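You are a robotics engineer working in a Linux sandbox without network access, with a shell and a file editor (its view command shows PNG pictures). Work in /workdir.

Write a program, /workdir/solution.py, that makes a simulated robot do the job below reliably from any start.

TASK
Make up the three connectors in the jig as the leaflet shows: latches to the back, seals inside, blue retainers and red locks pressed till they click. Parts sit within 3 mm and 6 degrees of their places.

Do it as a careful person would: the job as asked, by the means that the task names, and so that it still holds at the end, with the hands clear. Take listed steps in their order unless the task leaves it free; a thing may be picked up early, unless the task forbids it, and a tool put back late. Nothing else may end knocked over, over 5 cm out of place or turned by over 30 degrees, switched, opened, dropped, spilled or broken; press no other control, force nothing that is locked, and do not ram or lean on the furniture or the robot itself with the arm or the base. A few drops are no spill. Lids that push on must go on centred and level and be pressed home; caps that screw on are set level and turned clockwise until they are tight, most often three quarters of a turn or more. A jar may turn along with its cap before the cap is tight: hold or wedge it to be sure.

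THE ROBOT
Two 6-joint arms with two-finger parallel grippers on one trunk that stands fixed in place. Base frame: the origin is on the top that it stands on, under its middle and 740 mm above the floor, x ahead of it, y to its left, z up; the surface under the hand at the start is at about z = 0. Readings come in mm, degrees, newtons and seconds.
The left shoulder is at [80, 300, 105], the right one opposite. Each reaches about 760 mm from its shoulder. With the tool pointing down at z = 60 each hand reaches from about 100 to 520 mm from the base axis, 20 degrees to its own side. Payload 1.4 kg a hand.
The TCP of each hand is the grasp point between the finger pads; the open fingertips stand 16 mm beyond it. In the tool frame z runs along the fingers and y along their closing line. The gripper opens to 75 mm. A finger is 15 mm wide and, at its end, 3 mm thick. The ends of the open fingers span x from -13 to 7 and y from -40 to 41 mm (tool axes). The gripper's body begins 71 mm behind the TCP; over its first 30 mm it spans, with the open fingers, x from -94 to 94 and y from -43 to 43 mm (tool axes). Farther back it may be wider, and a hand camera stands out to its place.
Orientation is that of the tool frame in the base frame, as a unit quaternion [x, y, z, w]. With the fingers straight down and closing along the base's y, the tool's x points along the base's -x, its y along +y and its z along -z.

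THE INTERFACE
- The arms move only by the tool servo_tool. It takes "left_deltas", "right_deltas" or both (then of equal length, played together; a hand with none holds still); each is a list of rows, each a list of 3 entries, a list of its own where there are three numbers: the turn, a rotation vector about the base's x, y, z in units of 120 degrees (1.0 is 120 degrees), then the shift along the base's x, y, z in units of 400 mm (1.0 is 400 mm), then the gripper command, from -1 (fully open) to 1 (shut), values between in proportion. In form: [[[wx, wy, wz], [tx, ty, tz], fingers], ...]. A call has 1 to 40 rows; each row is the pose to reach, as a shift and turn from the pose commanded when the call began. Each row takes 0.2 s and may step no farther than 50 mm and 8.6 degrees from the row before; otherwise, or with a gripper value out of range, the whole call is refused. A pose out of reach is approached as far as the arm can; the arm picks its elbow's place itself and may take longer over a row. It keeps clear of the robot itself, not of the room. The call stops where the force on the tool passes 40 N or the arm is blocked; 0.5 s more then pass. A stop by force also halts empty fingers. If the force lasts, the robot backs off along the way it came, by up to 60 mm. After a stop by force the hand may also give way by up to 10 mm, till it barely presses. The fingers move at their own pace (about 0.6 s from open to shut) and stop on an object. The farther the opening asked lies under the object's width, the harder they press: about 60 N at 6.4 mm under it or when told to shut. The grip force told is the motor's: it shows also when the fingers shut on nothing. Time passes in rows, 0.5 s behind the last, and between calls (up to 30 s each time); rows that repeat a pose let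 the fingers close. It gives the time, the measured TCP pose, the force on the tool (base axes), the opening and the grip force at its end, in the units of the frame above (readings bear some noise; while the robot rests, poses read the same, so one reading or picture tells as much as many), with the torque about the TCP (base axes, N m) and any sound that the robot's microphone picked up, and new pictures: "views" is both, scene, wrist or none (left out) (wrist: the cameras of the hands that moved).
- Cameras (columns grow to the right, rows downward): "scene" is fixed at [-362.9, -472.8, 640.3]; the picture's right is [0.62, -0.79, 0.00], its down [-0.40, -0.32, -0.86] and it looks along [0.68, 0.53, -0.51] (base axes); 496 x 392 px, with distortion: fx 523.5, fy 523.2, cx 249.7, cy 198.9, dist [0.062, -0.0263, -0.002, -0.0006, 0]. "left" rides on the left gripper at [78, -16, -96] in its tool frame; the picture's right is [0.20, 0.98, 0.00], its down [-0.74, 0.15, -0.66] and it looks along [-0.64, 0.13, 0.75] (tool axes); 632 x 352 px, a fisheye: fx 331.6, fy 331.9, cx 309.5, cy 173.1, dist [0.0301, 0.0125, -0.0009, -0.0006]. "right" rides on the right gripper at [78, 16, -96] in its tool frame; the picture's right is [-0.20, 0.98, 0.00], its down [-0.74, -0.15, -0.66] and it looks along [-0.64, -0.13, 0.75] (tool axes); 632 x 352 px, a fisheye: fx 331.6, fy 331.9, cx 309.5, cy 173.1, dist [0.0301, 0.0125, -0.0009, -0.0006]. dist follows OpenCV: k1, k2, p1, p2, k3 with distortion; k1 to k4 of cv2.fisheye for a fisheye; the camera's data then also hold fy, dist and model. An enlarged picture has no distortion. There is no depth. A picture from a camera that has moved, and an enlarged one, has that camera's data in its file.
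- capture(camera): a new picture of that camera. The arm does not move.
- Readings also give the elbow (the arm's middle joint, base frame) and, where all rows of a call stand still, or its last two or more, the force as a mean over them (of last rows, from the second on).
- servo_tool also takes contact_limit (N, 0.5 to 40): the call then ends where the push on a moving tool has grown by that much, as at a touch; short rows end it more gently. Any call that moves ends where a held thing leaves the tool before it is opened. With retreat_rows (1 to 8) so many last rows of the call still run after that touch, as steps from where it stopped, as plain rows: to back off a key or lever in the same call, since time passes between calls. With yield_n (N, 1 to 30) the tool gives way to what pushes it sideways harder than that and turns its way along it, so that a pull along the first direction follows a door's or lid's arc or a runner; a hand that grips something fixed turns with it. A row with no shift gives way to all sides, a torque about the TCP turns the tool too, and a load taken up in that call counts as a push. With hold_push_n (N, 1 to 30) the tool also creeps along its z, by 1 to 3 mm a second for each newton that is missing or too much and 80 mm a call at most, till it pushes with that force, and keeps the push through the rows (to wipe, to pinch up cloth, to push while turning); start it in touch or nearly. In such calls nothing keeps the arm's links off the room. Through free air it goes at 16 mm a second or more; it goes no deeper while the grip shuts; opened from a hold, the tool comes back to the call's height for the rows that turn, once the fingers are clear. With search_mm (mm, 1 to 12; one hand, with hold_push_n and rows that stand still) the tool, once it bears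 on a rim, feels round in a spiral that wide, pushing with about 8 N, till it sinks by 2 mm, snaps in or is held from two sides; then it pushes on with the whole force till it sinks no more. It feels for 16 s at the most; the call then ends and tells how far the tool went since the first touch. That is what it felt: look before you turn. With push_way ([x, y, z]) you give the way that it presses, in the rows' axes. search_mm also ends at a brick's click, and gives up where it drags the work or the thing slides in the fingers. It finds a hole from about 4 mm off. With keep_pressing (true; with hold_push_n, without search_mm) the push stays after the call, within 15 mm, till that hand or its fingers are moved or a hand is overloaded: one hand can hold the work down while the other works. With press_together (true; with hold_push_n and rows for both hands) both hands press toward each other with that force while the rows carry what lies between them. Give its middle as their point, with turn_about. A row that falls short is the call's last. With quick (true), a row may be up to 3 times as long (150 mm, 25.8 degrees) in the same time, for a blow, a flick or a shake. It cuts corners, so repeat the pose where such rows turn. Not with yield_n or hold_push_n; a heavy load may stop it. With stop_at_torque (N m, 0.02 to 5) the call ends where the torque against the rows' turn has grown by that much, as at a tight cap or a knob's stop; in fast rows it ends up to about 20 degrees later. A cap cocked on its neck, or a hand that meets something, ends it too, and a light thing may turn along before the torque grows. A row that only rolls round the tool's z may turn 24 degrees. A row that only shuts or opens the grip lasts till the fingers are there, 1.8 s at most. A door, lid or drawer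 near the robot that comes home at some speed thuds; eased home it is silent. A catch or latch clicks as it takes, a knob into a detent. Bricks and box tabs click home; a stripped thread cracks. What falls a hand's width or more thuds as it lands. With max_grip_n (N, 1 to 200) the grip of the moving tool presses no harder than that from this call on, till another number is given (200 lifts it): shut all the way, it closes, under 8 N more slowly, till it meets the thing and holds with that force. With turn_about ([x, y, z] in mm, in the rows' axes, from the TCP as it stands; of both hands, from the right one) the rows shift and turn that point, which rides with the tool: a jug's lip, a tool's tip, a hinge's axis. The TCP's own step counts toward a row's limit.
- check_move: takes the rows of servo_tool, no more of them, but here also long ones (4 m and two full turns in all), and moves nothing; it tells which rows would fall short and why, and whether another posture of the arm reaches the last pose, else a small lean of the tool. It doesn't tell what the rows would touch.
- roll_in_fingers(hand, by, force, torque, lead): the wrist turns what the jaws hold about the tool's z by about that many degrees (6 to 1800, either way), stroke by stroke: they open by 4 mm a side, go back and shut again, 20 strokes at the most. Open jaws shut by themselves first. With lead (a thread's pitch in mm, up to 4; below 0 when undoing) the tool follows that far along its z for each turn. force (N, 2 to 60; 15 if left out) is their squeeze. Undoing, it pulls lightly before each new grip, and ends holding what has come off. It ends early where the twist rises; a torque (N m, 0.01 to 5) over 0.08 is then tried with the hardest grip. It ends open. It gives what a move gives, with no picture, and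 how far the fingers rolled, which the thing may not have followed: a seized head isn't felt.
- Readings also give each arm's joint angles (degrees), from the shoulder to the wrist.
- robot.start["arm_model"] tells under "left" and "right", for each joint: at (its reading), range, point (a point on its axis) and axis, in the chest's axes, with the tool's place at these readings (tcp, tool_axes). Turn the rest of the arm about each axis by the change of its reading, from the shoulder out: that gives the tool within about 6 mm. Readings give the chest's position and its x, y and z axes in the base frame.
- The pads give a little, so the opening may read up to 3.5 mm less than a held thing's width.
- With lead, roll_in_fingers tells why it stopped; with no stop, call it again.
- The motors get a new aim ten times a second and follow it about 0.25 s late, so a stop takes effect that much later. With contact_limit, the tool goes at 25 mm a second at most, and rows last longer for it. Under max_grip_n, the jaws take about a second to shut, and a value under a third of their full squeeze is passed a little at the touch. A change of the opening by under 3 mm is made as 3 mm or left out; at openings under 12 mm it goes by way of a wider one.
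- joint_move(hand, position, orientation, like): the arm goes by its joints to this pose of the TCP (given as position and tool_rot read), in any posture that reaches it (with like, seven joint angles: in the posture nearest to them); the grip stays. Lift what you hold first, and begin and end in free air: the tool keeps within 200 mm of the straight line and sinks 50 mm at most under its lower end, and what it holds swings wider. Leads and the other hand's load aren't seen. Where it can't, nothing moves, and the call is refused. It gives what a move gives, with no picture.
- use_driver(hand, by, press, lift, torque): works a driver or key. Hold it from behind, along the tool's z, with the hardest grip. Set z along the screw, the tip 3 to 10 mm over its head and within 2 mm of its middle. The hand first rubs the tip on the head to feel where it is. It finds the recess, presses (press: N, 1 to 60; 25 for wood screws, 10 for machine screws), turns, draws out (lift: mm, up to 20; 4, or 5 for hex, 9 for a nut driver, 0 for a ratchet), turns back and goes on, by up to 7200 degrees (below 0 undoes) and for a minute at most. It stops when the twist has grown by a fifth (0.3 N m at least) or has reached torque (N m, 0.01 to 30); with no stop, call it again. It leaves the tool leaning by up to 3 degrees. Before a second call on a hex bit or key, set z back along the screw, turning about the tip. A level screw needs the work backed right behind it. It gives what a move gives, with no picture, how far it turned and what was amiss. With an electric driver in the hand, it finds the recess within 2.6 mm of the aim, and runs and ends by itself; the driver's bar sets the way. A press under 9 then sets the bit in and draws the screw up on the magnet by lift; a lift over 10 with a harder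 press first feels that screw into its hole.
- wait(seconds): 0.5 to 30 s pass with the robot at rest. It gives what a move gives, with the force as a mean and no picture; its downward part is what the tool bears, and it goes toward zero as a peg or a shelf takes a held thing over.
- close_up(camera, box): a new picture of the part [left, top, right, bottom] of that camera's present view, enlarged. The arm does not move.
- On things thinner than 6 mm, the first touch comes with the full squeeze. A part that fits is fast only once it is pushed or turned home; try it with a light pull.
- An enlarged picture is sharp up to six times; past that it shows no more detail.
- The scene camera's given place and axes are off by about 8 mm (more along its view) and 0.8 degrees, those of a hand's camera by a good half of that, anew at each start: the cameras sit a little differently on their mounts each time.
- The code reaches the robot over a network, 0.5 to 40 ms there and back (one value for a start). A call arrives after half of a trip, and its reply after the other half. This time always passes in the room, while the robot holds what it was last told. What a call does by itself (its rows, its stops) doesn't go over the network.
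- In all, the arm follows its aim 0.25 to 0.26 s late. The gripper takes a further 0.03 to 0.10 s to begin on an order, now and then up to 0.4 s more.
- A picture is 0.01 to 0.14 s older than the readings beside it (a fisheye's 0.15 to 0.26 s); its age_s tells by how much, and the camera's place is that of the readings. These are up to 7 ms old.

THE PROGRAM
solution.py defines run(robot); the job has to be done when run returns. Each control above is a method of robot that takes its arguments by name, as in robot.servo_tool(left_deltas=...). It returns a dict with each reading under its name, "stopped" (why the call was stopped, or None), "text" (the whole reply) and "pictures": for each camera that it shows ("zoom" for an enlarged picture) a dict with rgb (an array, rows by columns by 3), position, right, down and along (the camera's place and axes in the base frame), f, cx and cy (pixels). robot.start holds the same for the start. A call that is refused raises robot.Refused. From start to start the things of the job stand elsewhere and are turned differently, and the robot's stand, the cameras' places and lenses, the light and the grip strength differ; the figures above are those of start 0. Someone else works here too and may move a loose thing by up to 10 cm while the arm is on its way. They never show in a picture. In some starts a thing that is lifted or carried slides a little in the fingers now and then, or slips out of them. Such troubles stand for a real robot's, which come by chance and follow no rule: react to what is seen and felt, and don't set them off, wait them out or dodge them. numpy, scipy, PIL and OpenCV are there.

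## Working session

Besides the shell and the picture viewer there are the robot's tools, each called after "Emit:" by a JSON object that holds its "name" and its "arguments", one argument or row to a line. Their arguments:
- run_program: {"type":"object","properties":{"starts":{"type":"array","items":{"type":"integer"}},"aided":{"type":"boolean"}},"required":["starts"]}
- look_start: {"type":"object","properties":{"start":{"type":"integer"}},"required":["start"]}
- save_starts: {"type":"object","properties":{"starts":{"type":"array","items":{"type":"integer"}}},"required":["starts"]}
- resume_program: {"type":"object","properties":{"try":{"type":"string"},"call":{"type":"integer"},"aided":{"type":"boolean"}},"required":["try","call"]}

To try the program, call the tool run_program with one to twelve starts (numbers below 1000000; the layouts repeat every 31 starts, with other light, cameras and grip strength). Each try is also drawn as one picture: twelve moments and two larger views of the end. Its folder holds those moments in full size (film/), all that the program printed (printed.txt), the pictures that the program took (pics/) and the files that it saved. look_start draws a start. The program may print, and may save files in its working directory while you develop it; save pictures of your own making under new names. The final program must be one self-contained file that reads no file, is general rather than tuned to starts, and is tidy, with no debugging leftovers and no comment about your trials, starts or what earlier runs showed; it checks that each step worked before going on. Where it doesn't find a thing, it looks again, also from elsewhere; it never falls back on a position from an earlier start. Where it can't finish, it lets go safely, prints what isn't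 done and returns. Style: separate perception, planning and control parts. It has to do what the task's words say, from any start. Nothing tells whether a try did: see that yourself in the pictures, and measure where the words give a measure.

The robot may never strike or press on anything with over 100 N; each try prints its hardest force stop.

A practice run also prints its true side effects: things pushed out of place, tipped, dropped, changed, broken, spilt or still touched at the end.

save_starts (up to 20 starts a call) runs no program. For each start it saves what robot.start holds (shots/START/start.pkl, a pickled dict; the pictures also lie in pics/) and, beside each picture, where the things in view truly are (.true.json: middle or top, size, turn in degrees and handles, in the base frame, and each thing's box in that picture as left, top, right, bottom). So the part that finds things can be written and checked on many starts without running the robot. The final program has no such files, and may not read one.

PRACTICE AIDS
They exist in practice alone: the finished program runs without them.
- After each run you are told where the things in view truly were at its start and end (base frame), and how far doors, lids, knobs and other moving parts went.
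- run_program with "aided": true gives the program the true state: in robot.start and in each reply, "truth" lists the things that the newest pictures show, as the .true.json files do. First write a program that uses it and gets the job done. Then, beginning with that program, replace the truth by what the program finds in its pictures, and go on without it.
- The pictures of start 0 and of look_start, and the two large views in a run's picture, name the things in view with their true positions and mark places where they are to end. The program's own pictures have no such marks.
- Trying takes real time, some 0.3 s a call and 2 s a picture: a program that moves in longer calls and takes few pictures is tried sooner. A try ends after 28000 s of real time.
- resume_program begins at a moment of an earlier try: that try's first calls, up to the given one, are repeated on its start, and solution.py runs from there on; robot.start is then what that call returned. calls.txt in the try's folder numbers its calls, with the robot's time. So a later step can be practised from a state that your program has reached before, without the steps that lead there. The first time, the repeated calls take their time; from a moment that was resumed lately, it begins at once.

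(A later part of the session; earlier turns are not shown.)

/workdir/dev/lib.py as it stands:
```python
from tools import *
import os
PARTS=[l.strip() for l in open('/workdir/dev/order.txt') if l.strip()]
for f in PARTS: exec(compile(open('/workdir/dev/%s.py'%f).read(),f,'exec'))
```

```bash
cd /workdir; cat dev/p0_head.py dev/p1_shape.py dev/p1b_things.py dev/p2_kin.py
```

```text
"""Make up the three connectors in the jig as the leaflet shows.

The file has four parts: geometry (the shapes of the things), perception (finding those shapes in
pictures), planning (kinematics, grasps and clearances) and control (the arms and the job's steps).
Lengths are in mm, angles in degrees; poses are 4 x 4 matrices.
"""
from contextlib import suppress
from functools import lru_cache
from itertools import combinations, permutations, product

import cv2
import numpy as np
from scipy.optimize import least_squares
from scipy.spatial import ConvexHull
from scipy.spatial.transform import Rotation

X, Y, Z = np.eye(3)
DOWN = np.diag([-1.0, 1.0, -1.0])           # the hand with its fingers down and its camera toward the robot
FINGERTIP = np.array([7.0, 0.0, 16.0])      # the corner of the fingers' ends that the camera sees
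TIP_CORNERS = np.array([[7.0, 0.0, 16.0], [-4.0, 0.0, 16.0]])
PINCH = np.array([0.0, 0.0, 13.0])          # where small parts are held
WRIST = np.array([-42.0, 0.0, -165.0])


def turn(axis, degrees):
    return Rotation.from_rotvec(np.asarray(axis, float) * degrees, degrees=True).as_matrix()


def rotvec(rot):
    return Rotation.from_matrix(rot).as_rotvec(degrees=True)


def pose(position=(0, 0, 0), rot=np.eye(3)):
    out = np.eye(4)
    out[:3, :3], out[:3, 3] = rot, position
    return out


def inverse(frame):
    return pose(-frame[:3, :3].T @ frame[:3, 3], frame[:3, :3].T)


def apply(frame, points):
    return np.asarray(points, float) @ frame[:3, :3].T + frame[:3, 3]


def nudged(frame, shift=(0, 0, 0), spin=(0, 0, 0), about=None):
    """The pose turned by a rotation vector about a point (its origin by default), then shifted."""
    about = frame[:3, 3] if about is None else about
    rot = turn(spin, 1.0)
    return pose(rot @ (frame[:3, 3] - about) + about + shift, rot @ frame[:3, :3])


def difference(goal, frame):
    """The shift and the rotation vector that take frame to goal."""
    return goal[:3, 3] - frame[:3, 3], rotvec(goal[:3, :3] @ frame[:3, :3].T)


def length(vector):
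    return float(np.linalg.norm(vector))


def unit(vectors):
    return vectors / (np.linalg.norm(vectors, axis=-1, keepdims=True) + 1e-12)


def heading(vector):
    return float(np.degrees(np.arctan2(vector[1], vector[0])))


def wrap(degrees, period=360.0):
    return (degrees + period / 2) % period - period / 2


def upward(rot):
    """Which of a thing's own six directions points most nearly up."""
    axis = np.abs(rot[2, :3]).argmax()
    return np.eye(3)[axis] * np.sign(rot[2, axis])


def levelled(rot):
    """The rotation, turned by as little as will make one of its axes point straight up."""
    up = rot @ upward(rot)
    return turn(unit(np.cross(up, Z)), np.degrees(np.arccos(min(1.0, up[2])))) @ rot


# ======================================================================================== geometry

class Shape:
    """A thing's edges, to be matched in pictures, and its convex solids, which hide edges."""

    def __init__(self, colour):
        self.colour = colour
        self.rows, self.solids, self.corners = [], [], []

    def edge(self, a, b, face1, face2, radius=0.0, weight=1.0, outline=True, soft=False):
        self.rows.append(np.r_[a, b, face1, face2, radius, weight, outline, soft or radius > 0.35])

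    def solid(self, corners):
        self.corners.append(np.asarray(corners, float))
        self.solids.append(np.unique(ConvexHull(corners).equations.round(5), axis=0))

    def slab(self, low, high):
        self.solid([[x, y, z] for x in (low[0], high[0]) for y in (low[1], high[1]) for z in (low[2], high[2])])

    def box(self, middle, size, radius=0.0, skip=(), solid=True, weight=1.0):
        """A box with rounded edges, less the edges of the faces in skip, given as (axis, sign)."""
        middle, half = np.asarray(middle, float), np.asarray(size, float) / 2
        axes = np.eye(3)
        for i in range(3):
            j, k = (i + 1) % 3, (i + 2) % 3
            for sj in (-1, 1):
                for sk in (-1, 1):
                    if (j, sj) not in skip and (k, sk) not in skip:
                        centre = middle + sj * (half[j] - radius) * axes[j] + sk * (half[k] - radius) * axes[k]
                        reach = (half[i] - radius) * axes[i]
                        self.edge(centre - reach, centre + reach, sj * axes[j], sk * axes[k], radius, weight)
        if solid:
            self.slab(middle - half + 0.3 * radius, middle + half - 0.3 * radius)

    def loft(self, sections):
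        """A convex block through rectangles, each given as (width, depth, height), from the bottom up."""
        signs = np.array([[1, 1], [-1, 1], [-1, -1], [1, -1]])
        rings = np.array([np.c_[signs * (w / 2, d / 2), np.full(4, h)] for w, d, h in sections])
        faces = unit(np.cross(np.roll(rings, -1, axis=1)[:-1] - rings[:-1], rings[1:] - rings[:-1]))
        faces = np.concatenate([np.tile(-Z, (1, 4, 1)), faces, np.tile(Z, (1, 4, 1))])
        for level, ring in enumerate(rings):
            for i in range(4):
                self.edge(ring[i], ring[(i + 1) % 4], faces[level, i], faces[level + 1, i], 0.0, soft=True)
                if level:
                    self.edge(rings[level - 1, i], ring[i], faces[level, i - 1], faces[level, i], 0.0, soft=True)
        self.solid(rings.reshape(-1, 3))

    def socket(self, y, outer, inner, bottom, floor, top, chamfer, x=0.0, skip=()):
        """A box that is open at the top, with a chamfered mouth."""
        middle = np.array([x, y, 0.0])
        self.box((x, y, (bottom + top) / 2), (*outer, top - bottom), 0.2, skip, solid=False)
        if floor > bottom:
            self.slab((x - outer[0] / 2, y - outer[1] / 2, bottom), (x + outer[0] / 2, y + outer[1] / 2, floor))
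        for i, out, side in ((0, X, Y), (0, -X, Y), (1, Y, X), (1, -Y, X)):
            gap, span = inner[i] / 2, inner[1 - i] / 2
            slope = unit(Z - out)
            for offset, height, faces, weight in ((chamfer, top, (Z, slope), 0.5), (0, top - chamfer, (slope, -out), 1.0)):
                centre = middle + out * (gap + offset) + Z * height
                self.edge(centre - side * span, centre + side * span, *faces, weight=weight, outline=False)
            section = ((gap, floor), (gap, top - chamfer), (gap + chamfer, top), (outer[i] / 2, top), (outer[i] / 2, floor))
            self.solid([middle + out * r + Z * h + side * s * outer[1 - i] / 2 for r, h in section for s in (-1, 1)])

    def holes(self, columns, pitch, radius, height):
        """The two rows of dark wire holes on a face that looks up."""
        angles = np.linspace(0, 2 * np.pi, 9)
        ring = radius * 1.05 * np.c_[np.cos(angles), np.sin(angles), 0 * angles]
        for column in np.arange(columns) - (columns - 1) / 2:
            for row in (-0.5, 0.5):
                points = ring + (column * pitch[0], row * pitch[1], height)
                    self.edge(a, b, Z, Z, weight=0.6, outline=False)

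    def finish(self):
        rows = np.array(self.rows).reshape(-1, 16)
        self.a, self.b, self.face1, self.face2 = (rows[:, i:i + 3] for i in (0, 3, 6, 9))
        self.radius, self.weight, self.outline, self.soft = rows[:, 12], rows[:, 13], rows[:, 14] > 0, rows[:, 15] > 0
        most = max(len(planes) for planes in self.solids)
        self.planes = np.array([np.resize(planes, (most, 4)) for planes in self.solids])
        self.points = np.vstack(self.corners)
        self.low, self.high = self.points.min(axis=0), self.points.max(axis=0)
        self.middle = (self.low + self.high) / 2
        self.blocks = np.array([(corners.min(axis=0), corners.max(axis=0)) for corners in self.corners])
        return self

    def hides(self, points, eye, margin=-0.12):
        """Which of the points lie behind a solid, grown by the margin, as seen from the eye."""
        normals = self.planes[:, :, :3].reshape(-1, 3)
        shape = (len(points), *self.planes.shape[:2])
        height = (points @ normals.T + self.planes[:, :, 3].ravel() - margin).reshape(shape)
        rate = ((eye - points) @ normals.T).reshape(shape)
        cut = -height / np.where(np.abs(rate) < 1e-9, 1e-9, rate)
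        enter = np.where(rate <= -1e-9, cut, 0.0).max(axis=2)
        leave = np.where(rate > -1e-9, cut, 1.0).min(axis=2)
        return (np.maximum(enter, 0) < np.minimum(leave, 1)).any(axis=1)

    def on_edges(self, index, share, eye):
        """Points on edges, their outward normals, and whether the edge shows and is a contour."""
        points = self.a[index] + (self.b - self.a)[index] * share[:, None]
        tangent, sight = unit(self.b - self.a)[index], unit(eye - points)
        face1, face2 = self.face1[index], self.face2[index]
        lit1, lit2 = (face1 * sight).sum(axis=1), (face2 * sight).sum(axis=1)
        contour = (lit1 > 0) != (lit2 > 0)
        across = unit(np.cross(tangent, sight))
        across *= np.sign((across * (face1 + face2)).sum(axis=1, keepdims=True) + 1e-9)
        normal = np.where(contour[:, None], across, unit(face1 + face2))
        shows = np.maximum(lit1, lit2) > 0.05
        return points + normal * self.radius[index, None], tangent, across, shows, contour

    def samples(self, spacing):
        counts = np.maximum(1, np.round(np.linalg.norm(self.b - self.a, axis=1) / spacing)).astype(int)
        return np.repeat(np.arange(len(counts)), counts), np.concatenate([(np.arange(n) + 0.5) / n for n in counts])


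SIZES = ("small", "medium", "large")
NESTS = (-75.0, 0.0, 85.0)
PLATE_TOP, PLATE_FRONT, PLATE_BACK, NEST_RIM = 12.0, -44.9, 34.3, 13.0
HOUSING_FLOOR, HOUSING_RIM, LATCH_Y = 20.0, 36.0, 18.0
PLUG, TONGUE = 5.5, 12.9
LOCK_HEAD = np.array([0, 0, TONGUE + 7.55])


def hole_pattern(size):
    return 2 + 2 * size, ((14 + 10 * size) / (2 + 2 * size), 6.6)


def housing_shape(size):
    """The origin is under the foot; x runs along the housing and y toward its latch."""
    shape, wide, slot = Shape("white"), 26.0 + 10 * size, 8.8 + 2.2 * size
    shape.loft([(wide - 5.4, 14.2, 0), (wide - 3.6, 16, 0.9), (wide - 3.6, 16, 12.5)])
    shape.socket(0, (wide, 22), (wide - 6, 16), 12.5, HOUSING_FLOOR, HOUSING_RIM, 1.0)
    shape.socket(LATCH_Y, (slot + 6.4, 14), (slot, 4), 12.5, HOUSING_FLOOR, HOUSING_RIM, 1.0, skip=((1, -1),))
    shape.holes(*hole_pattern(size), 1.8, HOUSING_FLOOR + 0.1)
    return shape.finish()


def seal_shape(size):
    shape, wide = Shape("orange"), 19.3 + 10 * size
    shape.loft([(wide - 2.2, 13, 0), (wide, 15.2, 1), (wide, 15.2, 9), (wide - 2, 13.2, 10.1)])
    shape.holes(*hole_pattern(size), 1.13, 10.1)
    return shape.finish()


def retainer_shape(size):
    shape, wide = Shape("blue"), 26.0 + 10 * size
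    shape.box((0, 0, PLUG + 4.5), (wide, 22, 9), 1.5)
    shape.loft([(wide - 8.4, 13.6, 0), (wide - 6.8, 15.2, 0.8), (wide - 6.8, 15.2, PLUG)])
    shape.holes(*hole_pattern(size), 1.8, PLUG + 9)
    return shape.finish()


def lock_shape(size):
    """The origin is at the end of the tongue; z runs toward the head."""
    shape, tongue = Shape("red"), 8.2 + 2.2 * size
    shape.box(LOCK_HEAD, (tongue + 6, 9.1, 15.1), 1.3)
    shape.box((0, 0, TONGUE / 2), (tongue, 3.5, TONGUE), 0.7, skip=((2, 1),))
    return shape.finish()


def jig_shape():
    """The origin is on the plate in the middle nest; x runs toward the large nest and y to the back."""
    shape = Shape("slate")
    for size, x in enumerate(NESTS):
        shape.socket(0, (34.7 + 10 * size, 34.6), (22.85 + 10 * size, 16.85), 0, 0, NEST_RIM, 1.0, x=x)
        shape.slab((x - 5, -17.3, NEST_RIM), (x + 5, -12.3, NEST_RIM + 4))
    first = len(shape.rows)
    shape.box((4.75, -5.3, -PLATE_TOP / 2), (259.5, 79.2, PLATE_TOP), 0.3, skip=((2, -1),), weight=0.5)
    for row in shape.rows[first:]:
        row[14] = False
    ears = [(5, 0, 306, 24, 4), (-137, 0, 9, 9, 8), (147, 0, 9, 9, 8)]
    rack = [(94.5, 84.6, 148, 31.5, 4)] + [(45 + 50 * size, 84.6, 21.8 + 2.2 * size, 14.7, 18) for size in range(3)]
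    for x, y, width, depth, height in ears + rack:
        shape.slab((x - width / 2, y - depth / 2, -PLATE_TOP), (x + width / 2, y + depth / 2, height - PLATE_TOP))
    shape.finish().middle = np.array([5.0, 0.0, 5.0])
    return shape


def leaflet_shape():
    """A board that leans back. The origin is under the middle of its lower edge; z runs up its face."""
    shape = Shape("white")
    for x, z in product(np.arange(-210, 210, 70), np.arange(0, 306, 51)):
        shape.slab((x, 0, z), (x + 70, 6, z + 51))
    return shape.finish()


def fingers_shape(opening):
    """Both fingers in the hand's frame, with the edges of their ends."""
    shape = Shape("dark")
    sections = ((15.2, -4.5, 2.5), (2, -16.5, 4.9), (-11, -25, 7.1), (-36, -42, 18.5), (-62, -80, 29.0))
    for side in (-1, 1):
        def at(x, y, z):
            return np.array([x, side * (opening / 2 + y), z])
        for pair in zip(sections, sections[1:]):
            shape.solid([at(x, y, z) for z, far, thick in pair for x in (far, 6.9) for y in (0.1, thick)])
        shape.edge(at(7, 2.85, 14.6), at(7, 7.3, -11), X, side * Y)
        shape.edge(at(7, 2.2, 15.8), at(7, 1.3, 15.9), X, Z, weight=10.0)
        shape.edge(at(-6.3, 0, 14), at(-16.5, 0, 2), -side * Y, unit(Z * 0.85 - X), weight=0.3)
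    return shape.finish()


SHAPES = {kind: [build(size) for size in range(3)] for kind, build in
          (("housing", housing_shape), ("seal", seal_shape), ("retainer", retainer_shape), ("lock", lock_shape))}
JIG, LEAFLET = jig_shape(), leaflet_shape()
LEAFLET_LEAN = 30.0
ROBOT_STAND = np.array([[(-58, -48, 0), (38, 48, 95)], [(-185, -30, 440), (-115, 30, 750)]]
                       + [[(-0.4 * z - 15, -26, z), (-0.4 * z + 60, 26, z + 60)] for z in range(90, 440, 60)], float)
ARM_FOOT = np.array([[(-42, -42, 0), (55, 42, 140)], [(-40, -100, 0), (40, 100, 12)]], float)
LIFT = 42.0     # how high over a part the hand comes to look at it
CORES = {"housing": 24.0 * Z, "seal": 5.0 * Z, "retainer": 10.0 * Z, "lock": LOCK_HEAD}     # the middles of the stoutest parts


def shape_of(part):
    return SHAPES[part[0]][part[1]]


def name_of(part):
    return f"{SIZES[part[1]]} {part[0]}"


def seat_in_receiver(part):
    """Where a part belongs in the jig's frame (a housing) or in its housing's frame."""
    return pose({"housing": (NESTS[part[1]], 0, 0.5), "seal": (0, 0, HOUSING_FLOOR), "retainer": (0, 0, HOUSING_RIM - PLUG),
                 "lock": (0, LATCH_Y, HOUSING_RIM - TONGUE)}[part[0]])


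# ======================================================================================== planning

class Chain:
    """The six turning joints of one arm."""
    JOINTS = [0, 1, 3, 4, 5, 6]

    def __init__(self, start, hand):
        model = start["arm_model"][hand]
        chest = pose(start["chest position"], np.array(start["chest axes"]).T)
        self.home = np.array(model["at"])[self.JOINTS]
        self.limits = np.array(model["range"])[self.JOINTS]
        self.points = apply(chest, np.array(model["point"])[self.JOINTS])
        self.axes = unit(np.array(model["axis"])[self.JOINTS] @ chest[:3, :3].T)
        self.tool = chest @ pose(model["tcp"], Rotation.from_matrix(np.array(model["tool_axes"]).T).as_matrix())
        self.mirror = -np.sign(self.axes[0, 2])
        self.cross = np.cross(np.eye(3)[None], self.axes[:, None])

    def links(self, joints):
        """How each link has moved from its place at the start."""
        angles = np.radians(joints - self.home)[:, None, None]
        rots = np.eye(3) + np.sin(angles) * self.cross + (1 - np.cos(angles)) * self.cross @ self.cross
        frames, frame = [], np.eye(4)
        for rot, point in zip(rots, self.points):
            frame = frame @ pose(point - rot @ point, rot)
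            frames.append(frame)
        return np.array(frames)

    def forward(self, joints):
        return self.links(joints)[-1] @ self.tool

    def jacobian(self, joints):
        """The tool's pose, and its shift and turn for a degree of each joint."""
        links = self.links(joints)
        tool = links[-1] @ self.tool
        axes = np.einsum("jab,jb->ja", links[:, :3, :3], self.axes)
        points = np.einsum("jab,jb->ja", links[:, :3, :3], self.points) + links[:, :3, 3]
        return tool, np.c_[np.radians(np.cross(axes, tool[:3, 3] - points)), axes].T

    def solve(self, goal, seed):
        """The joints near the seed that reach the goal, or None."""
        joints, gain = np.array(seed, float), np.array([1, 1, 1, 4, 4, 4.0])
        for _ in range(30):
            tool, jacobian = self.jacobian(joints)
            error = np.concatenate(difference(goal, tool)) * gain
            if length(error) < 0.01:
                return joints
            jacobian = jacobian * gain[:, None]
            step = np.linalg.solve(jacobian.T @ jacobian + 0.02 * np.eye(6), jacobian.T @ error)
            joints += step * min(1.0, 25 / np.abs(step).max())
        return None
```

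```bash
cd /workdir; cat dev/p3_vision.py dev/p4_find.py
```

```text
# ====================================================================================== perception

class View:
    """A picture with its camera. The frame is the camera's pose: x right, y down, z along."""

    def __init__(self, picture, frame=None, gains=1.0):
        self.rgb = np.minimum(picture["rgb"] * gains, 255).astype(np.float32)
        axes = np.array([picture["right"], picture["down"], picture["along"]], float).T
        self.frame = pose(picture["position"], Rotation.from_matrix(axes).as_matrix()) if frame is None else frame
        self.focal = np.array([picture["f"], picture.get("fy", picture["f"])])
        self.centre = np.array([picture["cx"], picture["cy"]])
        self.model, self.dist = picture.get("model"), np.array(picture.get("dist", ()), float)
        self.size = np.array(self.rgb.shape[1::-1])
        self.smooth = cv2.GaussianBlur(self.rgb, (0, 0), 0.9)
        self.blockers, self.cache = [], {}

    @property
    def eye(self):
        return self.frame[:3, 3]

    def project(self, points):
        local = apply(inverse(self.frame), np.atleast_2d(points))
        flat = local[:, :2] / np.maximum(local[:, 2:], 1e-3)
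        k = self.dist
        if self.model == "fisheye":
            angle = np.arctan2(np.linalg.norm(local[:, :2], axis=1), local[:, 2]).clip(0, 1.6)[:, None]
            flat = unit(local[:, :2]) * angle * (1 + sum(k[i] * angle ** (2 * i + 2) for i in range(4)))
        elif self.model:
            x, y = flat.T
            r2 = np.minimum(x * x + y * y, 1.5)
            gain = 1 + k[0] * r2 + k[1] * r2 ** 2 + k[4] * r2 ** 3
            flat = np.c_[x * gain + 2 * k[2] * x * y + k[3] * (r2 + 2 * x * x),
                         y * gain + 2 * k[3] * x * y + k[2] * (r2 + 2 * y * y)]
        return flat * self.focal + self.centre

    def rays(self, pixels):
        flat = (np.atleast_2d(pixels).astype(float) - self.centre) / self.focal
        if self.model:
            undo = cv2.fisheye.undistortPoints if self.model == "fisheye" else cv2.undistortPoints
            flat = undo(flat[:, None], np.eye(3), self.dist)[:, 0]
        return unit(np.c_[flat, np.ones(len(flat))]) @ self.frame[:3, :3].T

    def on_level(self, pixels, height):
        rays = self.rays(pixels)
        return self.eye + rays * ((height - self.eye[2]) / np.minimum(rays[:, 2:], -1e-3))

    def holds(self, pixels, border=0):
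        return ((pixels >= border) & (pixels <= self.size - 1 - border)).all(axis=-1)

    def scale(self, point):
        """Pixels to the millimetre at a point."""
        pixels = self.project([point, point + self.frame[:3, 0], point + self.frame[:3, 1]])
        return float(np.linalg.norm(pixels[1:] - pixels[0], axis=1).mean())

    def blocked(self, points):
        hidden = np.zeros(len(points), bool)
        for shape, frame, margin in self.blockers:
            back = inverse(frame)
            hidden |= shape.hides(apply(back, points), apply(back, self.eye), margin)
        return hidden

    def covered(self, grow, count=None):
        """The pixels that show the blockers (or the first few: the fingers come first), and so many more around them."""
        mask = sum((silhouette(self, shape, frame) for shape, frame, _ in self.blockers[:count]), np.zeros(self.size[::-1], np.uint8))
        return cv2.dilate(mask, np.ones((2 * grow + 1,) * 2, np.uint8)) > 0

    def tint(self, colour):
        """How much each pixel looks like the colour, from 0 to 1."""
        if colour not in self.cache:
            self.cache[colour] = likeness(self.smooth, colour)
        return self.cache[colour]


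def ramp(value, zero, one):
    return np.clip((value - zero) / (one - zero), 0, 1)


def likeness(rgb, colour):
    red, green, blue = np.moveaxis(np.log(rgb + 6), -1, 0)
    warm, cool, light = red - green, blue - green, rgb.max(axis=-1)
    if colour == "orange":
        share = ramp(warm, 0.15, 0.35) * ramp(cool, -0.2, -0.4)
    elif colour == "red":
        share = ramp(warm, 0.25, 0.5) * ramp(cool, -0.4, -0.2)
    elif colour == "blue":
        share = ramp(cool, 0.1, 0.22) * ramp(cool - warm, 0.2, 0.4)
    elif colour == "slate":
        share = ramp(cool, -0.06, 0.06) * ramp(cool - warm, 0.1, 0.3)
    elif colour == "green":
        share = ramp(warm, -0.08, -0.16) * ramp(cool, 0.03, -0.04)
    elif colour == "white":
        share = ramp(warm, -0.16, -0.06) * ramp(warm, 0.35, 0.22) * ramp(cool, -0.5, -0.35) * ramp(light, 55, 90)
    else:
        share = ramp(np.abs(warm), 0.2, 0.1) * ramp(light, 110, 80)
    return share.astype(np.float32)


def sample(image, pixels):
    flat = pixels.astype(np.float32).reshape(len(pixels), -1, 2)
    values = cv2.remap(image, flat, None, cv2.INTER_LINEAR, borderMode=cv2.BORDER_REPLICATE)
    return values.reshape(pixels.shape[:-1] + image.shape[2:])


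class Outline:
    """Points on the edges of a shape that a view should show, with their normals in the picture."""

    def __init__(self, view, shape, frame, step=9.0):
        eye = apply(inverse(frame), view.eye)
        spacing = step / view.scale(view.eye + view.rays(view.size / 2)[0] * length(eye - shape.middle))
        index, share = shape.samples(max(spacing, 0.5))
        local, tangent, across, shows, contour = shape.on_edges(index, share, eye)
        points = apply(frame, local)
        pixels = view.project(points)
        along = view.project(apply(frame, local + 0.1 * tangent)) - pixels
        keep = shows & view.holds(pixels, 3) & (np.linalg.norm(along, axis=1) > 0.025 * step / spacing)
        keep[keep] = ~shape.hides(local[keep], eye) & ~view.blocked(points[keep])
        self.index, self.share, self.local, self.pixels = index[keep], share[keep], local[keep], pixels[keep]
        self.along = unit(along[keep])
        normal = self.along[:, ::-1] * (1, -1)
        outward = view.project(apply(frame, self.local + 0.1 * across[keep])) - self.pixels
        self.normal = normal * np.sign((normal * outward).sum(axis=1, keepdims=True) + 1e-12)
        beyond = self.local + 0.4 * across[keep]
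        beyond += unit(beyond - eye) * 2 * length(shape.high - shape.low)
        self.rim = (contour & shape.outline[index])[keep] & ~shape.hides(beyond, eye, 0.0)
        soft = ~contour[keep] & shape.soft[self.index]
        self.weight = shape.weight[self.index] * np.where(self.rim, 1.0, np.where(soft, 0.08, 0.6))

    def __len__(self):
        return len(self.index)


def edge_candidates(view, outline, colour, reach):
    """Along each normal: where the picture has edges (offsets in pixels) and how fit each one is."""
    steps = np.arange(-reach - 4, reach + 5, dtype=float)
    line = outline.pixels[:, None] + outline.normal[:, None] * steps[None, :, None]
    profile = sum(sample(view.smooth, line + outline.along[:, None] * s) for s in (-2, 0, 2)) / 3
    slope = (profile[:, 2:] - profile[:, :-2]) / 2
    grey = slope.mean(axis=2, keepdims=True)
    strength = np.sqrt(grey[..., 0] ** 2 + 2 * ((slope - grey) ** 2).sum(axis=2))
    before, peak, after = strength[:, 2:-4], strength[:, 3:-3], strength[:, 4:-2]
    offsets = steps[4:-4] + np.clip((after - before) / (2 * (2 * peak - before - after) + 1e-6), -0.5, 0.5)
    contrast = peak / (profile[:, 4:-4].mean(axis=2) + 40)
    fitness = ((peak >= before) & (peak > after)) * ramp(contrast, 0.008, 0.05)
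    like = likeness(profile, colour)
    inside, outside = like[:, 1:-7], like[:, 7:-1]
    rim = 0.1 + 0.9 * inside * (1 - 0.6 * outside)
    return offsets, fitness * np.where(outline.rim[:, None], rim, 1.0)


class Fit:
    """A shape's pose as found in pictures; score is the share of its edges that were found."""

    def __init__(self, shape, frame, score=0.0, support=0.0):
        self.shape, self.frame, self.score, self.support = shape, frame, score, support


def refine(views, shape, start, reach=(14, 6, 3), slack=(10.0, 6.0), prior=None):
    """Move a shape till its edges lie on those of the pictures; slack is the prior's (mm, degrees)."""
    prior = start if prior is None else prior
    stiffness = 1 / np.concatenate([np.broadcast_to(s, 3) for s in slack]) ** 2
    frame, score, support = start, 0.0, 0.0
    for span in reach:
        sets = []
        for view in views:
            outline = Outline(view, shape, frame)
            if len(outline) > 5:
                sets.append((view, outline, *edge_candidates(view, outline, shape.colour, span)))
        if not sets:
            return Fit(shape, frame)
        for sigma in np.geomspace(span / 2, max(span / 6, 0.7), 5):
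            pivot = apply(frame, shape.middle)
            error = np.r_[pivot - apply(prior, shape.middle), difference(frame, prior)[1]]
            normal, pull = np.diag(stiffness), -stiffness * error
            found = support = 0.0
            for view, outline, offsets, fitness in sets:
                points = apply(frame, outline.local)
                pixels = view.project(points)
                gaps = offsets - ((pixels - outline.pixels) * outline.normal).sum(axis=1)[:, None]
                odds = fitness * np.exp(-0.5 * (gaps / sigma) ** 2)
                total = odds.sum(axis=1)
                gap = (odds * gaps).sum(axis=1) / (total + 1e-9)
                trust = 0.15 * outline.weight * total / (total + 0.15) / sigma ** 2
                rate = np.stack([((view.project(points + 0.1 * axis) - pixels) * outline.normal).sum(axis=1)
                                 for axis in np.eye(3)], axis=1) / 0.1
                jacobian = np.c_[rate, np.radians(np.cross(points - pivot, rate))]
                normal += jacobian.T @ (jacobian * trust[:, None])
                pull += jacobian.T @ (trust * gap)
                near = (fitness * np.exp(-0.5 * (gaps / 1.5) ** 2)).max(axis=1)
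                found += (outline.weight * ramp(near, 0.05, 0.3)).sum()
                support += outline.weight.sum()
            step = np.linalg.solve(normal, pull)
            frame, score = nudged(frame, step[:3], step[3:], pivot), found / support
    return Fit(shape, frame, score, support)


def sized(view, fit):
    """A lock's fit, marked down where there is more red round it: a lock also fits inside a larger one."""
    if fit.shape.colour == "red":
        inner = cv2.dilate(silhouette(view, fit.shape, fit.frame), np.ones((11, 11), np.uint8))
        band = (cv2.dilate(inner, np.ones((15, 15), np.uint8)) > inner) & ~view.covered(2, 1)
        for shape, frame, _ in view.blockers:
            if shape.colour == "red":
                band &= silhouette(view, shape, frame) == 0
        fit.score -= 2 * (view.tint("red")[band] > 0.5).sum() / max(1, band.sum())
    return fit


def silhouette(view, shape, frame, shrink=1):
    mask = np.zeros(tuple(view.size[::-1] // shrink), np.uint8)
    for corners in shape.corners:
        pixels = (view.project(apply(frame, corners)).clip(-4000, 4000) + 0.5) / shrink - 0.5
        cv2.fillConvexPoly(mask, cv2.convexHull(np.round(pixels * 8).astype(np.int32)), 1, shift=3)
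    return mask


def edge_maps(view, shrink):
    """Edge strength of the reduced picture across each of eight directions."""
    if shrink not in view.cache:
        small = cv2.resize(view.smooth, tuple(view.size // shrink), interpolation=cv2.INTER_AREA)
        small = np.log(small + 25)
        small = 2.0 * small - 1.4 * small.mean(axis=2, keepdims=True)
        dx, dy = (cv2.Sobel(small, cv2.CV_32F, *order, scale=1 / 8) for order in ((1, 0), (0, 1)))
        full = np.sqrt((dx ** 2 + dy ** 2).sum(axis=2)) + 1e-6
        maps = []
        for angle in np.arange(8) * np.pi / 8:
            part = np.linalg.norm(dx * np.cos(angle) + dy * np.sin(angle), axis=2)
            strength = (ramp(full, 0.01, 0.08) * (part / full) ** 6).astype(np.float32)
            maps.append(cv2.GaussianBlur(strength, (0, 0), 0.9))
        view.cache[shrink] = maps
    return view.cache[shrink]


def sweep(view, shape, guess, radius):
    """Slide a shape across the picture, by up to radius mm, to where edges and colour fit best."""
    middle = apply(guess, shape.middle)
    scale = view.scale(middle)
    shrink = int(np.clip(round(scale * 0.7), 1, 6))
    blockers, view.blockers = view.blockers, []
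    outline = Outline(view, shape, guess, 2.5 * shrink)
    view.blockers = blockers
    if len(outline) < 10:
        return Fit(shape, guess)
    reach = int(radius * scale / shrink) + 1
    pad = reach + 4
    key = (shape.colour, shrink, pad)
    if key not in view.cache:
        tint = cv2.resize(view.tint(shape.colour), tuple(view.size // shrink), interpolation=cv2.INTER_AREA)
        view.cache[key] = [np.pad(m, pad) for m in edge_maps(view, shrink) + [tint]]
    maps = view.cache[key]

    def window(image, pixel):
        column, row = np.round(pixel).astype(int) + pad
        return image[row - reach:row + reach + 1, column - reach:column + reach + 1]

    total = np.zeros((2 * reach + 1,) * 2, np.float32)
    bins = np.round(np.arctan2(outline.normal[:, 1], outline.normal[:, 0]) * 8 / np.pi).astype(int) % 8
    for pixel, normal, direction, weight, rim in zip((outline.pixels + 0.5) / shrink - 0.5, outline.normal, bins,
                                                     outline.weight, outline.rim):
        total += weight * window(maps[direction], pixel)
        if rim:
            total += weight * 0.5 * (window(maps[8], pixel - 2 * normal) - 0.7 * window(maps[8], pixel + 2 * normal))
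    row, column = np.unravel_index(total.argmax(), total.shape)
    ray = view.rays(view.project(middle) + np.array([column - reach, row - reach]) * shrink)[0]
    shift = view.eye + ray * length(middle - view.eye) - middle
    return Fit(shape, nudged(guess, shift), float(total.max() / (outline.weight.sum() + 5)))


def best(fits, count=1):
    return sorted(fits, key=lambda fit: -fit.score)[:count]


def find_fingers(view, opening):
    """Where the fingers truly are, in a view whose frame is the camera's given place on the hand."""
    shape = fingers_shape(opening)
    shape.middle = FINGERTIP
    rough = [sweep(view, shape, pose(unit(FINGERTIP - view.eye) * depth), 12) for depth in range(-21, 22, 3)]
    return best(refine([view], shape, fit.frame, (10, 6, 3, 3), (15, 0.6), np.eye(4)) for fit in best(rough, 3))[0]


def colour_gains(view, fingers):
    """The gains that give the fingers their known grey, and so take out a camera's colour cast."""
    inside = cv2.erode(silhouette(view, fingers.shape, fingers.frame), np.ones((9, 9), np.uint8)) > 0
    gains = np.exp((0.0, 0.0, -0.07) - np.median(np.log(view.smooth + 6)[inside] - np.log(view.smooth[inside][:, 1:2] + 6), axis=0))
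    return gains / gains.min()


def blobs(view, colour, height, areas, hidden=None):
    """The places, on a level, of the patches of a colour whose area (square mm) is in a range."""
    mask = view.tint(colour) > 0.5
    if hidden is not None:
        mask &= ~hidden
    count, _, stats, centres = cv2.connectedComponentsWithStats(mask.astype(np.uint8))
    places = []
    for label in range(1, count):
        if stats[label, cv2.CC_STAT_AREA] >= 12 and view.rays(centres[label])[0, 2] < -0.25:
            place = view.on_level(centres[label], height)[0]
            if areas[0] < stats[label, cv2.CC_STAT_AREA] / view.scale(place) ** 2 < areas[1]:
                places.append(place)
    return places


def find_jig(view):
    """The jig in a wide view, from pairs of patches that lie as far apart as two of its nests."""
    rough = []
    for a, b in permutations(blobs(view, "slate", PLATE_TOP + NEST_RIM, (400, 3500))[:12], 2):
        for first, second in combinations(NESTS, 2):
            stretch = (second - first) / length(b - a)
            if abs(stretch - 1) < 0.2:
                rot = turn(Z, heading(b - a))
                origin = view.eye + (a - view.eye) * stretch - rot @ (first, 0, NEST_RIM - 3)
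                rough.append(sweep(view, JIG, pose(origin, rot), 10))
    fits = [refine([view], JIG, fit.frame, (12, 8, 5, 3, 3), (30, 6)) for fit in best(rough, 4)]
    return best(fits + [Fit(JIG, np.eye(4))])[0]


def track(view, shape, guess, radius, slack, depths=(0,), yaws=(0,)):
    """Find a shape near a guessed pose. Depths and yaws are further guesses to start from."""
    middle = apply(guess, shape.middle)
    rough = [sweep(view, shape, nudged(guess, unit(middle - view.eye) * depth, Z * yaw, middle), radius)
             for depth in depths for yaw in yaws]
    starts = [fit.frame for fit in best(rough, 3)] + [guess]
    return best(refine([view], shape, start, (12, 6, 3, 3), slack, guess) for start in starts)[0]


def table_map(views, points):
    """For each point on the table: 1 if a view shows bare table there, -1 if all show else, 0 if none sees it."""
    bare, seen = np.zeros(points.shape[:2], bool), np.zeros(points.shape[:2], bool)
    for view in views:
        pixels = view.project(points.reshape(-1, 3)).reshape(*points.shape[:2], 2)
        shown = view.holds(pixels) & (sample(view.covered(4).astype(np.float32), pixels) == 0) & (pixels[..., 1] < 0.84 * view.size[1])
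        bare |= shown & (sample(view.tint("green"), pixels) > 0.5)
        seen |= shown
    return (2.0 * bare - seen).astype(np.float32)


def find_leaflet(views, jig, cell=3.0):
    """The leaflet behind the jig: a straight edge of its width, with bare table before and beside it."""
    template = np.zeros((int(90 / cell), int(450 / cell)), np.float32)
    front, side = int(12 / cell), int(15 / cell)
    template[:front] = 1.0
    template[front:3 * front, :side] = template[front:3 * front, -side:] = 4.0
    template[front:, side:-side] = -0.4
    template[front:2 * front, side:-side] = -1.0
    xs, ys = np.meshgrid(np.arange(-450, 450, cell), np.arange(40, 480, cell))
    grid = np.stack([xs, ys, 0 * xs], axis=-1)
    level = pose((*jig[:2, 3], 0), jig[:3, :3])
    wide = np.stack(np.meshgrid(np.arange(-660, 660, cell), np.arange(-660, 660, cell), [0.0]), axis=-1)[:, :, 0]
    chart, fits = table_map(views, apply(level, wide)), []
    for yaw in np.arange(-45, 45.1, 1.0):
        turned = sample(chart, (grid @ turn(Z, yaw).T + 660)[..., :2] / cell)
        scores = cv2.matchTemplate(turned, template, cv2.TM_CCORR) / np.abs(template).sum()
        row, column = np.unravel_index(scores.argmax(), scores.shape)
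        foot = grid[row + front, column + template.shape[1] // 2]
        fits.append(Fit(LEAFLET, level @ pose(rot=turn(Z, yaw)) @ pose(foot, turn(X, -LEAFLET_LEAN)), scores.max()))
    return best(fits)[0]


def find_walls(views, jig, bases, cell=6.0):
    """Blocks, in the jig's frame, beyond the table's back and its ends: walls may stand there."""
    steps = np.arange(-720, 720, cell)
    grid = np.stack(np.meshgrid(steps, steps, [-PLATE_TOP]), axis=-1)[:, :, 0]
    bare = grid[cv2.erode((table_map(views, apply(jig, grid)) > 0).astype(np.uint8), np.ones((5, 5), np.uint8)) > 0]
    walls = []
    for way in (-X, X, Y):
        edge = np.percentile(bare @ way, 99.7)
        if edge < 690 and edge > (apply(inverse(jig), bases) @ way).max() + 300:
            walls.append(way * (edge + 1000) + np.array([[-1000.0], [1000.0]]))
    return walls


def resting(shape, rot, place, floor=0.0):
    """The pose of a shape that touches a level, turned so, with its middle over a place."""
    frame = pose(rot=rot)
    return pose((*(place - apply(frame, shape.middle))[:2], floor - apply(frame, shape.points)[:, 2].min()), rot)


def lies_flat(shape, frame):
    return frame[2, :3] @ upward(frame) > 0.995 and apply(frame, shape.points)[:, 2].min() < 3.0


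def identify(view, kind, place, sizes, floor=0.0, leaning=False):
    """The part of a kind that lies about a place, on a level: on its usual face, or else in any attitude."""
    usual = turn(X, 90 if kind == "lock" else 0)
    attitudes = [usual]
    if leaning:
        attitudes = [turn(turn(Z, way) @ X, tilt) @ usual for tilt in (15, 35) for way in range(0, 360, 45)]
        attitudes += [turn(axis, angle) @ usual for axis, angle in ((X, 0), (X, 90), (X, -90), (X, 180), (Y, 90), (Y, -90))]
    fits = []
    for shape in (SHAPES[kind][size] for size in sizes):
        rough = [sweep(view, shape, resting(shape, turn(Z, yaw) @ rot, place, floor), 22)
                 for rot in attitudes for yaw in range(0, 180 if kind in ("seal", "retainer") and not leaning else 360, 15 if leaning else 10)]
        for fit in best(rough, 8 if leaning else 3):
            prior = resting(shape, fit.frame[:3, :3], apply(fit.frame, shape.middle), floor)
            slack = ((10, 10, 5), 10) if leaning else ((10, 10, 1.5), (1, 1, 10))
            fits.append(sized(view, refine([view], shape, fit.frame, (10, 6, 4, 3), slack, prior)))
    return best(fits)[0]


def convincing(fit, leniency=0.0, support=25):
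    return fit.score > (0.72 if fit.shape.colour == "white" else 0.85) - leniency and fit.support > support


def bare_spots(views, jig, cell=5.0):
    """Places about the jig where the views show nothing but table within 40 mm."""
    xs, ys = np.meshgrid(np.arange(-400, 400, cell), np.arange(-250, 150, cell))
    grid = apply(pose((*jig[:2, 3], 0), jig[:3, :3]), np.stack([xs, ys, 0 * xs], axis=-1))
    bare = cv2.distanceTransform(np.pad(table_map(views, grid) > 0, 1).astype(np.uint8), cv2.DIST_L2, 5)[1:-1, 1:-1]
    return list(grid[::6, ::6][bare[::6, ::6] * cell > 40])
```

```bash
cd /workdir/dev; cat d_log.py; cat st.py; cat rep.py; grep -h "heard" ../runs/024_start3/log.txt | sort | uniq -c | sort -rn | head -5
```

```text
# ---- dev harness
import time, pickle, traceback, os, functools
np.set_printoptions(precision=2, suppress=True, linewidth=220)
_LOG=open('log.txt','w'); _S=dict(n=0,t=0,depth=0,ov=0,truth={},pics=0)
os.makedirs('ov',exist_ok=True)
def log(*a):
    print('%4d %6.1f'%(_S['n'],_S['t']),' '*_S['depth'],*a,file=_LOG); _LOG.flush()
def _fmt(x):
    if isinstance(x,np.ndarray) and x.shape==(4,4):
        r=x[:3,:3]; return '<%s yaw%.1f z%s>'%(x[:3,3].round(1),heading(r[:,0]),r[:,2])
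    if isinstance(x,Fit): return 'Fit(%.2f/%.0f %s)'%(x.score,x.support,_fmt(x.frame))
    if isinstance(x,(tuple,list)): return '('+', '.join(_fmt(y) for y in x[:6])+')'
    if isinstance(x,(float,np.floating)): return '%.2f'%x
    if isinstance(x,(str,int,np.ndarray,np.integer,bool)) or x is None: return str(x)
    if isinstance(x,Arm): return x.name
    return type(x).__name__
class Proxy:
    def __init__(s,r): s.r=r; s.start=r.start; s.Refused=r.Refused
    def __getattr__(s,name):
        f=getattr(s.r,name)
        def g(**k):
            try: r=f(**k)
            except s.r.Refused as e:
                _S['n']+=1; log('REFUSED',name,e); raise
            _S['n']+=1; _S['t']=r.get('time_s',_S['t']); _S['last']=r
            if r.get('pictures'): _S['pics']+=1
            for t in r.get('truth',[]) or []: _S['truth'][t['name']]=t
            extra=[l for l in r['text'].split('\n') if l and 'allow a turn' not in l and not l.startswith(('left_','right_','time_s','chest','Picture','picture','hardest press','stops so'))]
            if name in('servo_tool','joint_move') and (extra or r['stopped']): log('  !',name,r['stopped'],extra,[k for k in r if not k.startswith(('left_','right_','time_s','chest')) and 'allow a turn' not in k and k not in('text','stopped','pictures','truth')])
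            return r
        return g
def _wrap(cls,name,after=None):
    f=getattr(cls,name)
    @functools.wraps(f)
    def g(self,*a,**k):
        if cls is Arm:
            r=f(self,*a,**k); after(self,name,*a); return r
        if name in('in_hand','sight_seat','find_receiver','locate'):
            r=f(self,*a,**k)
            if name in('in_hand','locate'): log('<',name,_fmt(r),_truth(a[1]),'hand z',a[0].hand[:3,2])
            return r
        log('>',name,*[_fmt(x) for x in a if not isinstance(x,(View,Grasp))]); _S['depth']+=1
        try: r=f(self,*a,**k)
        finally: _S['depth']-=1
        if r is not None and name not in('swing',): log('<',name,_fmt(r))
        if after: after(self,*a)
        return r
    setattr(cls,name,g)
_TN={'housing':'connector housing','seal':'wire seal','retainer':'retainer','lock':'latch lock'}
def _truth(part):
    t=_S['truth'].get(SIZES[part[1]]+' '+_TN[part[0]]); return None if t is None else (t['centre'],t.get('yaw'),t.get('tilt'))
def _tr(self,arm,part,*a): log('   truth',_truth(part),_truth(('housing',part[1])) if part[0]!='housing' else '')
def _name(shape):
    return next((k+str(i) for k,v in SHAPES.items() for i,s in enumerate(v) if s is shape),'jig')
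def _ov(view,fit,tag):
    im=view.rgb[:,:,::-1].astype(np.uint8).copy(); o=Outline(view,fit.shape,fit.frame,9.0)
    for p,r in zip(o.pixels,o.rim): cv2.circle(im,tuple(np.round(p*8).astype(int)),9,(255,0,255) if r else (0,255,255),-1,cv2.LINE_AA,3)
    _S['ov']+=1; cv2.putText(im,'%d c%d %s %s %.2f'%(_S['ov'],_S['n'],tag,_name(fit.shape),fit.score),(3,22),0,0.7,(0,255,255),2)
    cv2.imwrite('ov/%03d.jpg'%_S['ov'],im,[cv2.IMWRITE_JPEG_QUALITY,80]); log('  ov%d'%_S['ov'],tag,_name(fit.shape),_fmt(fit))
def _wrapf(name):
    f=globals()[name]
    def g(view,*a,**k):
        r=f(view,*a,**k); _ov(view,r,name); return r
    globals()[name]=g
for _n in ('track','identify'): _wrapf(_n)
for _n in [n for n in vars(Job) if callable(getattr(Job,n)) and n not in('__init__','note')]: _wrap(Job,_n,_tr if _n in('gap_to_seat','pick','locate') else None)
for _n in ('prepare','calibrate','survey','find_fingers'): _wrap(Bench,_n)
def _armstate(self,name,hand=None,*a):
    r=self.reply; n=self.name
    log('  =',name,*( [x.round(2) for x in difference(self.hand,hand)] if isinstance(hand,np.ndarray) else []),'F',r.get(n+'_mean force',r[n+'_ft_force']),'w',self.opening,r[n+'_finger_force'])
for _n in ('settle','push','slide','descend','set_fingers'): _wrap(Arm,_n,_armstate)
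Job.note=lambda self,*a: log('#',*[_fmt(x) if not isinstance(x,Exception) else str(x) for x in a])
def _snapshot(job):
    b=job.bench; st=dict(n=_S['n'],scene={k:v for k,v in vars(b.scene).items()},arms={n:{k:v for k,v in vars(a).items() if k not in('robot','reply','lens','model','chain')} for n,a in b.arms.items()},
        models={n:{k:v for k,v in vars(a.model).items() if k!='chain'} for n,a in b.arms.items()},start=_S['start'])
    pickle.dump(st,open('state_%d.pkl'%_S['n'],'wb')); log('STATE',_S['n'])
_install=Job.install
def _inst(self,part):
    _snapshot(self); return _install(self,part)
Job.install=_inst
_run=run
if 'RESUME' in globals():
    def _run(robot):
        st=pickle.load(open(RESUME[0],'rb')); now=robot.start; robot.start=_S['start']=st['start']; _S['n']=st['n']
        bench=Bench(robot); vars(bench.scene).update(st['scene'])
        for n,a in bench.arms.items():
            vars(a).update(st['arms'][n]); vars(a.model).update(st['models'][n])
        job=Job(bench)
        if 'experiment' in globals(): return experiment(job)
        for part in [p for p in STEPS if p not in bench.scene.seated][:RESUME[1]]: job.install(part)
def run(robot):
    t=time.time(); c=time.process_time(); _S['start']=robot.start
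    try: _run(Proxy(robot))
    except Exception: log(traceback.format_exc()); print(traceback.format_exc().strip().split('\n')[-1][:150])
    import resource; log('END real %.0f cpu %.0f pics %d rss %d'%(time.time()-t,time.process_time()-c,_S['pics'],resource.getrusage(0).ru_maxrss/1024))
from lib import *
class FakeRobot:
    class Refused(Exception): pass
    def __init__(s,start): s.start=start
def load(f):
    st=pickle.load(open(f,'rb')); bench=Bench(FakeRobot(st['start'])); vars(bench.scene).update(st['scene'])
    for n,a in bench.arms.items():
        vars(a).update(st['arms'][n]); vars(a.model).update(st['models'][n]); a.permits=lambda *x:True
    return bench
import sys,glob,re
for d in sorted(glob.glob('/workdir/runs/%s_start*'%sys.argv[1]),key=lambda d:int(d.split('start')[1])):
    try: L=open(d+'/log.txt').read().split('\n')
    except Exception: print(d,'no log'); continue
    done=sum('> install' in l for l in L)
    end=[l for l in L if 'END real' in l]
    print('==',d.split('/')[-1],'installs',done,end[0].strip() if end else 'RUNNING '+L[-2][:12], 'EXC' if any('Traceback' in l for l in L) else '')
    cur=''
    for l in L:
        if '> install' in l: cur=l.split('install')[1]
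        if 'TROUBLE' in l or 'REFUSED' in l or (l.startswith(('Trouble','Type','Value','Key','Index','Attr','Name','solution')) ): print('   ',cur,re.sub(' +',' ',l)[:170])
      1  475  769.9        ! servo_tool None ['heard: pop'] ['heard']
      1  474  767.3        ! servo_tool None ['heard: snap'] ['heard']
```

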